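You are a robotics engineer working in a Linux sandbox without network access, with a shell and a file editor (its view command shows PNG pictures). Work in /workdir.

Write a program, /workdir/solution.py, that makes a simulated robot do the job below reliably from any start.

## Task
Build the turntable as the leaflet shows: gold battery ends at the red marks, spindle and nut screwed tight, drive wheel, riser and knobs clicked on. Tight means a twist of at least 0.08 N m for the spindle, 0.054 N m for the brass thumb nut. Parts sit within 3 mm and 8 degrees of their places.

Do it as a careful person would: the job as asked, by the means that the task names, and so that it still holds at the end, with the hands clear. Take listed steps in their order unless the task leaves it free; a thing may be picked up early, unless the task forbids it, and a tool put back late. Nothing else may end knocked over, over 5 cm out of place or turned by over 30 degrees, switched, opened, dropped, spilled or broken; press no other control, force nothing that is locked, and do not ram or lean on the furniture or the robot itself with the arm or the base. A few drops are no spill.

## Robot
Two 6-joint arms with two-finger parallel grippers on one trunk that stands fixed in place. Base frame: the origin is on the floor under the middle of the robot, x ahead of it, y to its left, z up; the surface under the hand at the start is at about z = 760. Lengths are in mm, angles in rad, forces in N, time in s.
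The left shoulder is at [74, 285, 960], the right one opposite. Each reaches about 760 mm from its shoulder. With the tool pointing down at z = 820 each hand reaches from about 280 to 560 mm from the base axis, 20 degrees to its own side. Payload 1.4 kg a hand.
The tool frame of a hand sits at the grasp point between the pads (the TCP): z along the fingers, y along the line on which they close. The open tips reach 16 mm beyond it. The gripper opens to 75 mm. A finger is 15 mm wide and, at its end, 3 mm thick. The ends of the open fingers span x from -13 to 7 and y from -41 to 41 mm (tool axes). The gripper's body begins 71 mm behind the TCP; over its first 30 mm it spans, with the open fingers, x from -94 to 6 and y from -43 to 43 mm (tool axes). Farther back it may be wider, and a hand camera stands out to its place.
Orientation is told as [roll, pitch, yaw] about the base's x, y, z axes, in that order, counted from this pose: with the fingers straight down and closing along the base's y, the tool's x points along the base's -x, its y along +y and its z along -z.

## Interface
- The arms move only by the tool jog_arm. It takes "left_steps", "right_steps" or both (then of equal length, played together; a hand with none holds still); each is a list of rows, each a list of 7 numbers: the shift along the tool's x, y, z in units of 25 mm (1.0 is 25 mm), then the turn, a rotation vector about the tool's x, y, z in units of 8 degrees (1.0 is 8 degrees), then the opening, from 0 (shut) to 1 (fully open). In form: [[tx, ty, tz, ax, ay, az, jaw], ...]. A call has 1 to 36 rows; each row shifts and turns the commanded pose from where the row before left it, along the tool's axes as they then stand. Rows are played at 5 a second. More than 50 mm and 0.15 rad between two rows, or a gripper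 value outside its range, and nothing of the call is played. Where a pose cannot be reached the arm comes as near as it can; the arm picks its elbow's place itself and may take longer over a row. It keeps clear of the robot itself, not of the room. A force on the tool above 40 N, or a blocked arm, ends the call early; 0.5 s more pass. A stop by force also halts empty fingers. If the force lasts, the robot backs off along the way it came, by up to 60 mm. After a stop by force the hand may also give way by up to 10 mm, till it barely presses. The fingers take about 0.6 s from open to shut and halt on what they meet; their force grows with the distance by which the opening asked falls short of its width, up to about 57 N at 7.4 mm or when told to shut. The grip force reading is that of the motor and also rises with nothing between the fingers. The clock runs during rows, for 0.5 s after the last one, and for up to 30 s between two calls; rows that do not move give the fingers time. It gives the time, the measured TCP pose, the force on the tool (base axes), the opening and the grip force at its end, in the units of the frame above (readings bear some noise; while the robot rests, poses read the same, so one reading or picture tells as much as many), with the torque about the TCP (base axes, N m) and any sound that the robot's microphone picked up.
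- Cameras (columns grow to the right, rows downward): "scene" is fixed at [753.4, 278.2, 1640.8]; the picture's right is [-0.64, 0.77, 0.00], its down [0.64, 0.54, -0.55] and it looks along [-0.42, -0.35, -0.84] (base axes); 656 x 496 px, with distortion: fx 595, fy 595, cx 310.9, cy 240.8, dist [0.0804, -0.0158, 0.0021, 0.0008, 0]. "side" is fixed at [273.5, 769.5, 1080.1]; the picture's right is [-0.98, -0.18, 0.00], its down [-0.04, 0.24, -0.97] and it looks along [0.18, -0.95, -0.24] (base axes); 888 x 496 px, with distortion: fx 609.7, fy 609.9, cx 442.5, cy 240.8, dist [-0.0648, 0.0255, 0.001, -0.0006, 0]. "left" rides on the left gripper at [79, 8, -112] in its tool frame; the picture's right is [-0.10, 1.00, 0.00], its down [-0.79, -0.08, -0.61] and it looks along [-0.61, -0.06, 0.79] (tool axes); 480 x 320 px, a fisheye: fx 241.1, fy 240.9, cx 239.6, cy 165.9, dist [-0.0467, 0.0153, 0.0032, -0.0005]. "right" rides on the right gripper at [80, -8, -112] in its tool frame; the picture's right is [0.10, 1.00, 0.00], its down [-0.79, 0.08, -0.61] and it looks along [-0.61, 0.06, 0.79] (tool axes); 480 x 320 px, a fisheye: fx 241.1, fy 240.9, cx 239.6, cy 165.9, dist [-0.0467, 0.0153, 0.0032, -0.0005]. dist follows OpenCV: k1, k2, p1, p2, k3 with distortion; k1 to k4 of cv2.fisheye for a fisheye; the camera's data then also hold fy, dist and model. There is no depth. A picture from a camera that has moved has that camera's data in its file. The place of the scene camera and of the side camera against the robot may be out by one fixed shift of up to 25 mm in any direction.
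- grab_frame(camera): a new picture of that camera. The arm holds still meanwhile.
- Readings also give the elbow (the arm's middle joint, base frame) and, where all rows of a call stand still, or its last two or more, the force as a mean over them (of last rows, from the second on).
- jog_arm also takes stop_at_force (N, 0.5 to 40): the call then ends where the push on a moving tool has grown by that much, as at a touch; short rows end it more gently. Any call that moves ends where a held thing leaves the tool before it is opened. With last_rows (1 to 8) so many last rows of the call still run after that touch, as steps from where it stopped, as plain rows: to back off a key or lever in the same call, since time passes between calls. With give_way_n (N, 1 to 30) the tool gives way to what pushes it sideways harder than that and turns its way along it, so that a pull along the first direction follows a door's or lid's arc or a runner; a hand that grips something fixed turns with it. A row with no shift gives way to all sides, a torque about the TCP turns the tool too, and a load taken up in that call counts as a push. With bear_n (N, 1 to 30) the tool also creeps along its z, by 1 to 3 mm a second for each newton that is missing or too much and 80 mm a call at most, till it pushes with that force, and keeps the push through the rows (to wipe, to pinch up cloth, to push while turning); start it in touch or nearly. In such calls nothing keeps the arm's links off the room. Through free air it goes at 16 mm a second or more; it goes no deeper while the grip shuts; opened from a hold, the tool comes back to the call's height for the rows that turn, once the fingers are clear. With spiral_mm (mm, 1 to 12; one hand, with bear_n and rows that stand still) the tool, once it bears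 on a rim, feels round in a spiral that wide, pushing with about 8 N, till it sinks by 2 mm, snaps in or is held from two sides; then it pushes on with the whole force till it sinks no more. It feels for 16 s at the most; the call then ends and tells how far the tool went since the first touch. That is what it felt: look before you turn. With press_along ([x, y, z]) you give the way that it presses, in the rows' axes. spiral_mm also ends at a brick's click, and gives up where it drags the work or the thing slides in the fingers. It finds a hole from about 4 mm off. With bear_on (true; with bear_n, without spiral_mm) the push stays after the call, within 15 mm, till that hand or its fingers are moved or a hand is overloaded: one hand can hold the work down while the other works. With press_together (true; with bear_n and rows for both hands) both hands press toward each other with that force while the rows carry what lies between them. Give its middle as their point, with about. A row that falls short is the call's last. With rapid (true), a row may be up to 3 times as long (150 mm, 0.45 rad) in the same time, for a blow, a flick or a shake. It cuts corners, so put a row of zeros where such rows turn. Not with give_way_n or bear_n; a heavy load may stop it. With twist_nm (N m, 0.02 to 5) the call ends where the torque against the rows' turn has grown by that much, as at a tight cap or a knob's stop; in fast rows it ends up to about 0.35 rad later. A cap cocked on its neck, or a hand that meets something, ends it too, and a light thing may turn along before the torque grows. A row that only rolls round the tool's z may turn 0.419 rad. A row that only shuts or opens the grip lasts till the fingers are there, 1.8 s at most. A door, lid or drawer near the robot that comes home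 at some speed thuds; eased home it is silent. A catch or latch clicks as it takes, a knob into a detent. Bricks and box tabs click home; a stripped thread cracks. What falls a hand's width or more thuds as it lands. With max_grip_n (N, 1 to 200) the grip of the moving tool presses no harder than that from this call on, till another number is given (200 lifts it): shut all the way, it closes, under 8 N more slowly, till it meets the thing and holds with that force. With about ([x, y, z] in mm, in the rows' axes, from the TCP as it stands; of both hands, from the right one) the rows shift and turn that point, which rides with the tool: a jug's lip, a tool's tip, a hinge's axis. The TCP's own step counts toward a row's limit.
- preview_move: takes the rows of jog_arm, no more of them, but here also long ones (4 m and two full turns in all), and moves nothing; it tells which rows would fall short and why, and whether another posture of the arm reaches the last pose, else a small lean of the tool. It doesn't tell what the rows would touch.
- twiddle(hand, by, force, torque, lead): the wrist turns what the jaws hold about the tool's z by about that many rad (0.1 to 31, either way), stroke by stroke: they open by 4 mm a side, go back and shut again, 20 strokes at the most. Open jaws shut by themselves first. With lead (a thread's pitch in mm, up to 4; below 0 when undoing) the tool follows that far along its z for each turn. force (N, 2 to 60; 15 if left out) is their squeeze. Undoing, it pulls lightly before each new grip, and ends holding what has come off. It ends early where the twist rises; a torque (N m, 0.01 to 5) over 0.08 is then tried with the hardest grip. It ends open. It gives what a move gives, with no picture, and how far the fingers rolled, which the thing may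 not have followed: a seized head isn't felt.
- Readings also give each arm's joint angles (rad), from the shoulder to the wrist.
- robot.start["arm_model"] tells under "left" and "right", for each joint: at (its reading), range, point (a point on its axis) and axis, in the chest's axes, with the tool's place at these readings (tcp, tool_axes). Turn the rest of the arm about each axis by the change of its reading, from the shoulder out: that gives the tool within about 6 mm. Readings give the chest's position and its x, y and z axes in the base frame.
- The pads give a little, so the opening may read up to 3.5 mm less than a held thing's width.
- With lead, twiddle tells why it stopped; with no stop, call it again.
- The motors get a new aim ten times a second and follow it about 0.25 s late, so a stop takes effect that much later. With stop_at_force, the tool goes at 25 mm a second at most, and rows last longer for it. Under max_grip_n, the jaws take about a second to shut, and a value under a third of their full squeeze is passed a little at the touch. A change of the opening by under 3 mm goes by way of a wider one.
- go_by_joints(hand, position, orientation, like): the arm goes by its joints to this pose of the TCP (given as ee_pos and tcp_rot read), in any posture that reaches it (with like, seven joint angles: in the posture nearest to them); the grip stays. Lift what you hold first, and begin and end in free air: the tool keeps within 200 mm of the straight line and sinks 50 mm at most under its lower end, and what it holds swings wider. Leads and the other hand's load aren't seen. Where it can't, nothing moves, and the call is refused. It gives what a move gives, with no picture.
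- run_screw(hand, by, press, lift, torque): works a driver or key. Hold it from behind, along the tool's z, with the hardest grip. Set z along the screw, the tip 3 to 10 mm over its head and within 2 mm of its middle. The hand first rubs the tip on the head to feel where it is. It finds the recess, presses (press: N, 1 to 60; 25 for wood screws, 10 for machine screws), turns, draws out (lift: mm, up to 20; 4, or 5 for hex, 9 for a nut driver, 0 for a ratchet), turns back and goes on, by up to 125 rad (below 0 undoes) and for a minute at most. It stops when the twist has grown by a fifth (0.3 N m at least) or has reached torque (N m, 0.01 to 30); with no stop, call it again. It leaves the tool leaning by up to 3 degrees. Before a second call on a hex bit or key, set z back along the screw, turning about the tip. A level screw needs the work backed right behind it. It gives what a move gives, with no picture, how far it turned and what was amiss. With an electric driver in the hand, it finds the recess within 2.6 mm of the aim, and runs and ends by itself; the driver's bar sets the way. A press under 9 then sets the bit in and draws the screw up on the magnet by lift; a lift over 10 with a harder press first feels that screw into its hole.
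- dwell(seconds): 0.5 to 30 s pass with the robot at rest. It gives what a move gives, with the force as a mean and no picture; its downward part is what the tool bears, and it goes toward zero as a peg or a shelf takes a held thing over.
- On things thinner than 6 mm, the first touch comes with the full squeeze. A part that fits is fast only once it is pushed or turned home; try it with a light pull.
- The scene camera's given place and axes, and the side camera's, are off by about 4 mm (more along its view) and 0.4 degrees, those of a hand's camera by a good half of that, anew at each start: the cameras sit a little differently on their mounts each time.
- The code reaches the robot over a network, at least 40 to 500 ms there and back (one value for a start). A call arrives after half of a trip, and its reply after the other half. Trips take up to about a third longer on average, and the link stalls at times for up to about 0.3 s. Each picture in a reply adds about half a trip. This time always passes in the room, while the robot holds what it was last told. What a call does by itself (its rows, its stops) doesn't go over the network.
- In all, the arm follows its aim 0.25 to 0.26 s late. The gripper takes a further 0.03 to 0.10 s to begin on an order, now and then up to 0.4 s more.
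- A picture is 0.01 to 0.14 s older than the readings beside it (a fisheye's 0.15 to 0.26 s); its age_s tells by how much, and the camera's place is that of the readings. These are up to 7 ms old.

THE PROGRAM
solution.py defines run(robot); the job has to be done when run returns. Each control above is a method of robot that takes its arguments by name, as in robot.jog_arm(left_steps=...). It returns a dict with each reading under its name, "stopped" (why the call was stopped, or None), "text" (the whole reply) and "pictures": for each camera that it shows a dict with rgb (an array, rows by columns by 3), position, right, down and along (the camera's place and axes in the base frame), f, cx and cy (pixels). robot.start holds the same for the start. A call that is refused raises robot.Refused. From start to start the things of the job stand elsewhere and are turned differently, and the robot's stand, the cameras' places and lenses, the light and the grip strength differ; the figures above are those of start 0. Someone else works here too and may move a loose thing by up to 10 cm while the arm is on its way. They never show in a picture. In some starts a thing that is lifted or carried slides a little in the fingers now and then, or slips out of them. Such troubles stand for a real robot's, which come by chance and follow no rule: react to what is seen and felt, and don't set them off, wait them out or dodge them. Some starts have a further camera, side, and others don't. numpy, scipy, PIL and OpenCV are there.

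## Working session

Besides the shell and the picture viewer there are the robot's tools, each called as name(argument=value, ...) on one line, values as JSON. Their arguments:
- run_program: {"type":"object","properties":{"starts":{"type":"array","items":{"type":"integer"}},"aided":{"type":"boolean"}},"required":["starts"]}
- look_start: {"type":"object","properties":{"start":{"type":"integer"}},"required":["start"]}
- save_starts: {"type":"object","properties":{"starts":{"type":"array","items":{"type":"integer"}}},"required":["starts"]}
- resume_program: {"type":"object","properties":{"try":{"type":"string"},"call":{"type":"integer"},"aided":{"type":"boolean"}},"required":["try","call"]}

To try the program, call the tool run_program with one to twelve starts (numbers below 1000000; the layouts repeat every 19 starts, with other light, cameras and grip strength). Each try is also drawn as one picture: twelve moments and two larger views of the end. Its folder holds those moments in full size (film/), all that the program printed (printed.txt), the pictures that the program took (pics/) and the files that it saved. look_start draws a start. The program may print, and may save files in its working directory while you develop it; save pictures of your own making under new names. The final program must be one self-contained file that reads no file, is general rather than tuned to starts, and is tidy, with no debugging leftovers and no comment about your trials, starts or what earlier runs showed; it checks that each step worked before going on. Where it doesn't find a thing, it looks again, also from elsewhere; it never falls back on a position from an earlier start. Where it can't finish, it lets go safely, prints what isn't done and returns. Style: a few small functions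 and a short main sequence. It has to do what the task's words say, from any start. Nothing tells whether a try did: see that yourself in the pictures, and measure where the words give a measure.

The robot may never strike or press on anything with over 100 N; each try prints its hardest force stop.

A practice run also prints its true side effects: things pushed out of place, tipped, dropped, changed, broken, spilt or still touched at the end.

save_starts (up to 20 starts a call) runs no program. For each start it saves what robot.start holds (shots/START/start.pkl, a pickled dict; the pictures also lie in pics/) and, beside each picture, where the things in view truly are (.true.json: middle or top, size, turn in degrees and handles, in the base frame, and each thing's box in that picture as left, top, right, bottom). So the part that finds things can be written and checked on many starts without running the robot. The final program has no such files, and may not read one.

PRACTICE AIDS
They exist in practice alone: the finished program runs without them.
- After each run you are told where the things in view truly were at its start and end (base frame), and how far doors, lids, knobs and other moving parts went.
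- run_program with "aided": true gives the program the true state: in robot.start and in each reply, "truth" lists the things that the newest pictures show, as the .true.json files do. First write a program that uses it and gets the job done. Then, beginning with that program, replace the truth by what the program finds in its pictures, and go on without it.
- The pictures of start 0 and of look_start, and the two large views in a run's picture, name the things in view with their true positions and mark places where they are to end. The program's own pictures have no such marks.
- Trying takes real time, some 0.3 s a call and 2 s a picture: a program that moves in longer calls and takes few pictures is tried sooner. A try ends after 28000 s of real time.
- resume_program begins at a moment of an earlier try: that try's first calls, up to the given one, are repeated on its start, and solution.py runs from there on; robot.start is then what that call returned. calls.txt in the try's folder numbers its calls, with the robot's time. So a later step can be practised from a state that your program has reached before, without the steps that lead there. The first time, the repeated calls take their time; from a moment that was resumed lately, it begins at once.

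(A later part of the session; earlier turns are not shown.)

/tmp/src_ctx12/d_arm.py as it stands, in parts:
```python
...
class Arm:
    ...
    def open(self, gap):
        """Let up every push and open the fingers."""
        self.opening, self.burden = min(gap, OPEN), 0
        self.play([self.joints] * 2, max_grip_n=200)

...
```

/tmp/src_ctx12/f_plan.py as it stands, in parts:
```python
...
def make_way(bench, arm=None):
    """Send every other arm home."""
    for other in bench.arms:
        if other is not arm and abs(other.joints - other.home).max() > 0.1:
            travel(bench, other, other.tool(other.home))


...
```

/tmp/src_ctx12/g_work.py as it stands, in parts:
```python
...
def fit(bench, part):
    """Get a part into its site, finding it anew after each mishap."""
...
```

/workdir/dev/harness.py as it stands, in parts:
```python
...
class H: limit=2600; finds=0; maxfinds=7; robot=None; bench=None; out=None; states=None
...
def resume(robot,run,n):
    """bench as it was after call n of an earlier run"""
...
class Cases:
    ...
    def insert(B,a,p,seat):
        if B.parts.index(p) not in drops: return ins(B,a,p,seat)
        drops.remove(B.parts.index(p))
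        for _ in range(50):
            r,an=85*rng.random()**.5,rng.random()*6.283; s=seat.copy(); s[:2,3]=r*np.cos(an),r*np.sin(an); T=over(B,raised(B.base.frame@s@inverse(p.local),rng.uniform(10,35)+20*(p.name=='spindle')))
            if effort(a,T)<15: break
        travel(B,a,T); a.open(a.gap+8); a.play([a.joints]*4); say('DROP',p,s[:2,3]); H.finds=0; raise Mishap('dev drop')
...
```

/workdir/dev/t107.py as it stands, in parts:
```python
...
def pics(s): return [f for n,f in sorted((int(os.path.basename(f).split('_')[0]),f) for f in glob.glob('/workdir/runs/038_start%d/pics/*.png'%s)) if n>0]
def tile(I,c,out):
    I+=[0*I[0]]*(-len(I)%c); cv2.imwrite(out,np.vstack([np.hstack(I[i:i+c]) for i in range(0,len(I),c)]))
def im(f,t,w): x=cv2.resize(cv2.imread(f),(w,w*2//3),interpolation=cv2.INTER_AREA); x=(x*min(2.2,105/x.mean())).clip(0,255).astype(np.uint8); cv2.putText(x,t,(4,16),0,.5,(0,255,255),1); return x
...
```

View /workdir/v/b.png

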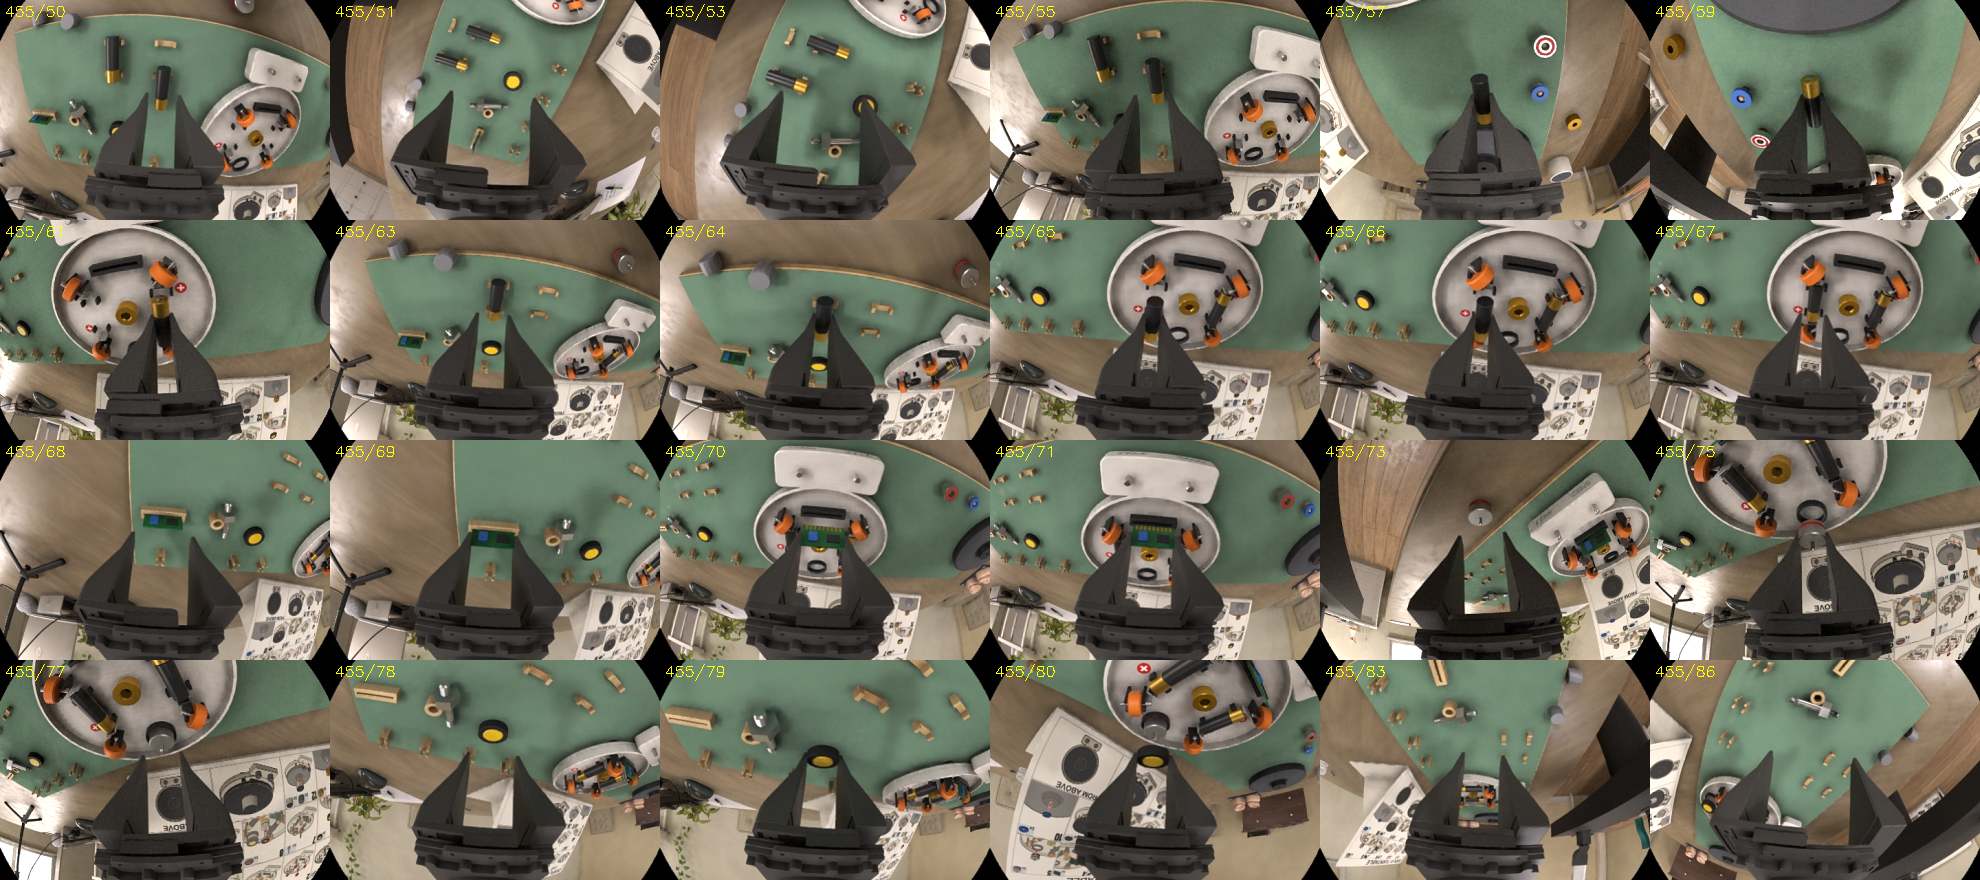

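View /workdir/v/c.png

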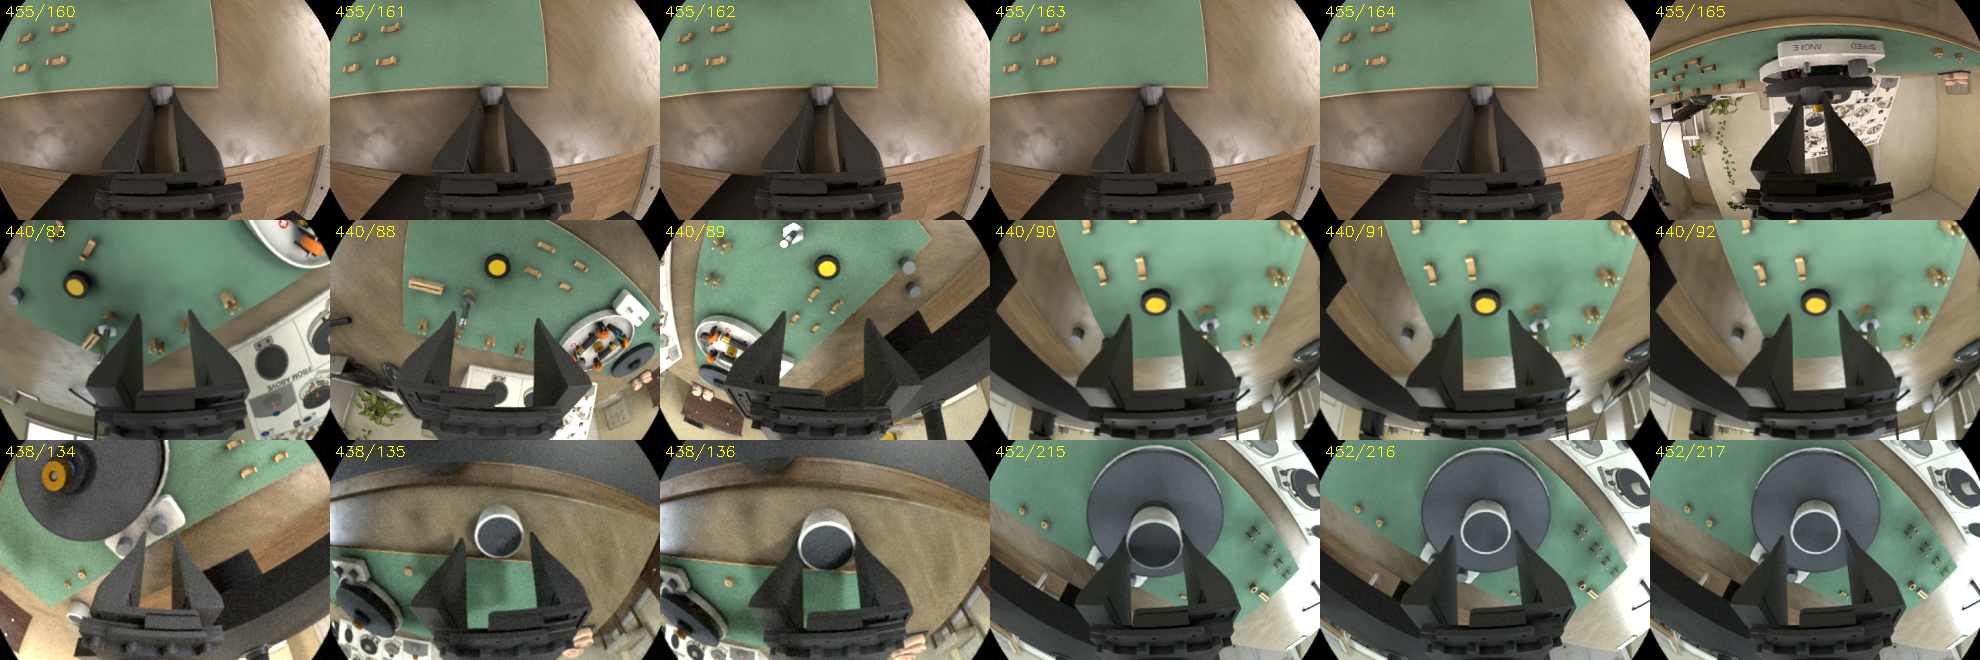

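```bash
cd /workdir; cat > dev/t109.py <<'E'
exec(open('/workdir/dev/t107.py').read().split('S=[438')[0])
def some(s,K,w=480): F=pics(s); return [im(F[k-1],'%d/%d'%(s,k),w) for k in K]
f=sorted(glob.glob('/workdir/runs/038_start452/film/*.png'))[-1]
tile(some(455,range(45,51))+[im(f,'452 end',480)]+some(452,[206,207]),3,'/workdir/v/b.png')
E
python dev/t109.py; sed -n 300,304p runs/037_start5000/calls.txt
cat > dev/sol_flip2.py <<'E'
import sys; sys.path.insert(0,'/workdir/dev')
from harness import *
def run(robot):
    robot,B=resume(robot,'037_start5000',302); H.limit=1380; H.maxfinds=3
    try: fit(B,B.parts[13]); make_way(B); print('done')
    except (Over,Mishap) as m: print('stopped',m)
E
```

```text
300 813.2 s jog_arm
301 814.4 s jog_arm
302 815.9 s jog_arm
303 820.3 s jog_arm
304 820.5 s grab_frame
```

View /workdir/v/b.png

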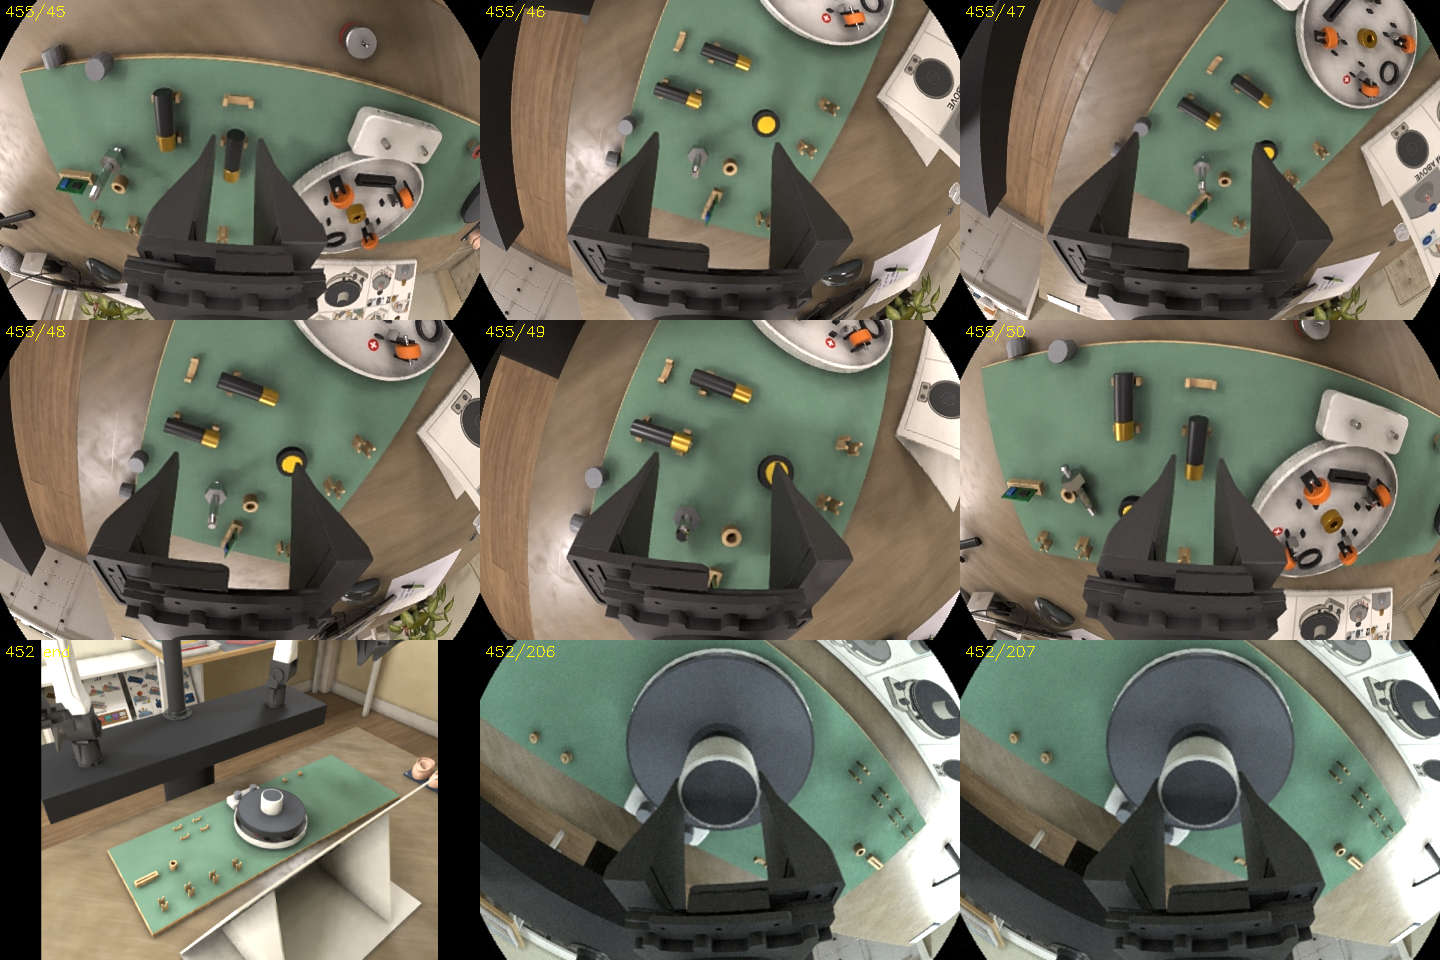

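```bash
cd /workdir; cp dev/sol_flip2.py solution.py
```

```text
(no output)
```

resume_program(try="037_start5000", call=302, aided=true)

```text
start 5000: the program ran to its end; ended at 1215 s after 173 calls; force stops 0; side effects: none; picture: runs/039_start5000/film.png
truly, at the start (base frame, mm): roller middle [482.0, 8.0, 783.0], turned -90.0 degrees; roller middle [482.0, -48.0, 783.0], turned -90.0 degrees; roller middle [482.0, -104.0, 783.0], turned -90.0 degrees; roller middle [482.0, -160.0, 783.0], turned -90.0 degrees; battery middle [328.0, 9.0, 779.0], turned -90.0 degrees; battery middle [328.0, -43.0, 779.0], turned -90.0 degrees; circuit board middle [406.0, -162.0, 784.0], turned -90.0 degrees; motor middle [413.0, -258.0, 772.0], turned 170.0 degrees; ball bearing middle [308.0, 290.0, 780.0], turned -90.0 degrees; turntable platter middle [432.0, 369.0, 782.0], turned 19.0 degrees; spacer washer middle [308.0, 345.0, 779.0], turned -90.0 degrees; drive wheel middle [435.0, -41.0, 774.0], turned -18.0 degrees; spindle middle [408.0, -102.0, 801.0], turned -90.0 degrees; brass thumb nut middle [222.0, 295.0, 766.0], turned -24.0 degrees; display riser middle [242.0, 408.0, 777.0], turned 64.0 degrees; control knob middle [241.0, -132.0, 767.0], turned 166.0 degrees
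truly, at the end (base frame, mm): roller middle [482.0, 8.0, 783.0], turned -90.0 degrees; roller middle [482.0, -48.0, 783.0], turned -90.0 degrees; roller middle [482.0, -104.0, 783.0], turned -90.0 degrees; roller middle [482.0, -160.0, 783.0], turned -90.0 degrees; battery middle [328.0, 9.0, 779.0], turned -90.0 degrees; battery middle [328.0, -43.0, 779.0], turned -90.0 degrees; circuit board middle [406.0, -162.0, 784.0], turned -90.0 degrees; motor middle [413.0, -258.0, 772.0], turned 170.0 degrees; ball bearing middle [417.0, 150.0, 805.0], turned -30.0 degrees; turntable platter middle [416.0, 150.0, 812.0], turned -9.0 degrees; spacer washer middle [416.0, 150.0, 827.0], turned 148.0 degrees; drive wheel middle [435.0, -41.0, 774.0], turned -18.0 degrees; spindle middle [417.0, 150.0, 810.0], turned -72.0 degrees; brass thumb nut middle [417.0, 150.0, 836.0], turned 143.0 degrees; display riser middle [242.0, 408.0, 777.0], turned 64.0 degrees; control knob middle [241.0, -132.0, 767.0], turned 166.0 degrees
done
```

```bash
cd /workdir; cp dev/single_038.py solution.py; cmp solution.py runs/038_start438/solution.py && echo same as tested; grep -n -E "open\(|pickle|truth|note\(\"|/workdir|^import|^from" solution.py | cut -c1-110; d=$(ls -d runs/039*); grep -E "nut|MISHAP|swing|!" $d/notes.txt | grep -v "spot nut" | cut -c1-120
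```

```text
same as tested
8:import contextlib
9:import copy
10:import functools
11:import itertools
13:import cv2
14:import numpy as np
15:from scipy.linalg import block_diag
16:from scipy.sparse.csgraph import dijkstra
17:from scipy.spatial import ConvexHull
18:from scipy.spatial.transform import Rotation
855:    def open(self, gap):
1519:        arm.open(part.width + MARGIN + 4)
1550:    arm.open(arm.gap + 1.5 + MARGIN / 2)
1607:        arm.open(max(arm.gap, part.width) + MARGIN / 2)
#302 PLAN nut 13 left (0, 70) base (0, 70) t=0
#307   MISHAP in grasp the fingers missed it
#309 FIND nut t=829
#313 SEARCH nut 2 1.59 [16.9,-0.4,76.] tilt 0 ENTERED cpu 3.9
#317 SEARCH nut 2 1.70 [17.,0.2,76.] tilt 0 ENTERED cpu 3.7
#317 PLAN nut 13 left (0, -110) base (0, -110) t=848
#326 ON THREAD nut -0.19 0
#329   seated nut 1.46 [-0.1,-0.4,-0.4]
#329 PLAN nut 13 left (-50, -130) mat (41, 45) t=866
#347 PLAN nut 13 left (-35, 45) base (55, 30) t=919
#372 DIP nut 0 [0.,0.] [-0.,1.,-2.5]
#374 PLAN nut 13 left (0, -110) base (0, -110) t=959
#384 ON THREAD nut 8.25 0
#384 swing 180 -20 8.25
#388   seated nut 1.23 [0.4,0.6,5.8]
#394   seated nut 1.22 [0.5,0.4,5.3]
#401   seated nut 1.24 [0.5,0.4,4.9]
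#463   ! stopped in row 20 (left hand): the torque grew by the amount asked
#474   seated nut 1.29 [0.4,0.3,-1.2]
```

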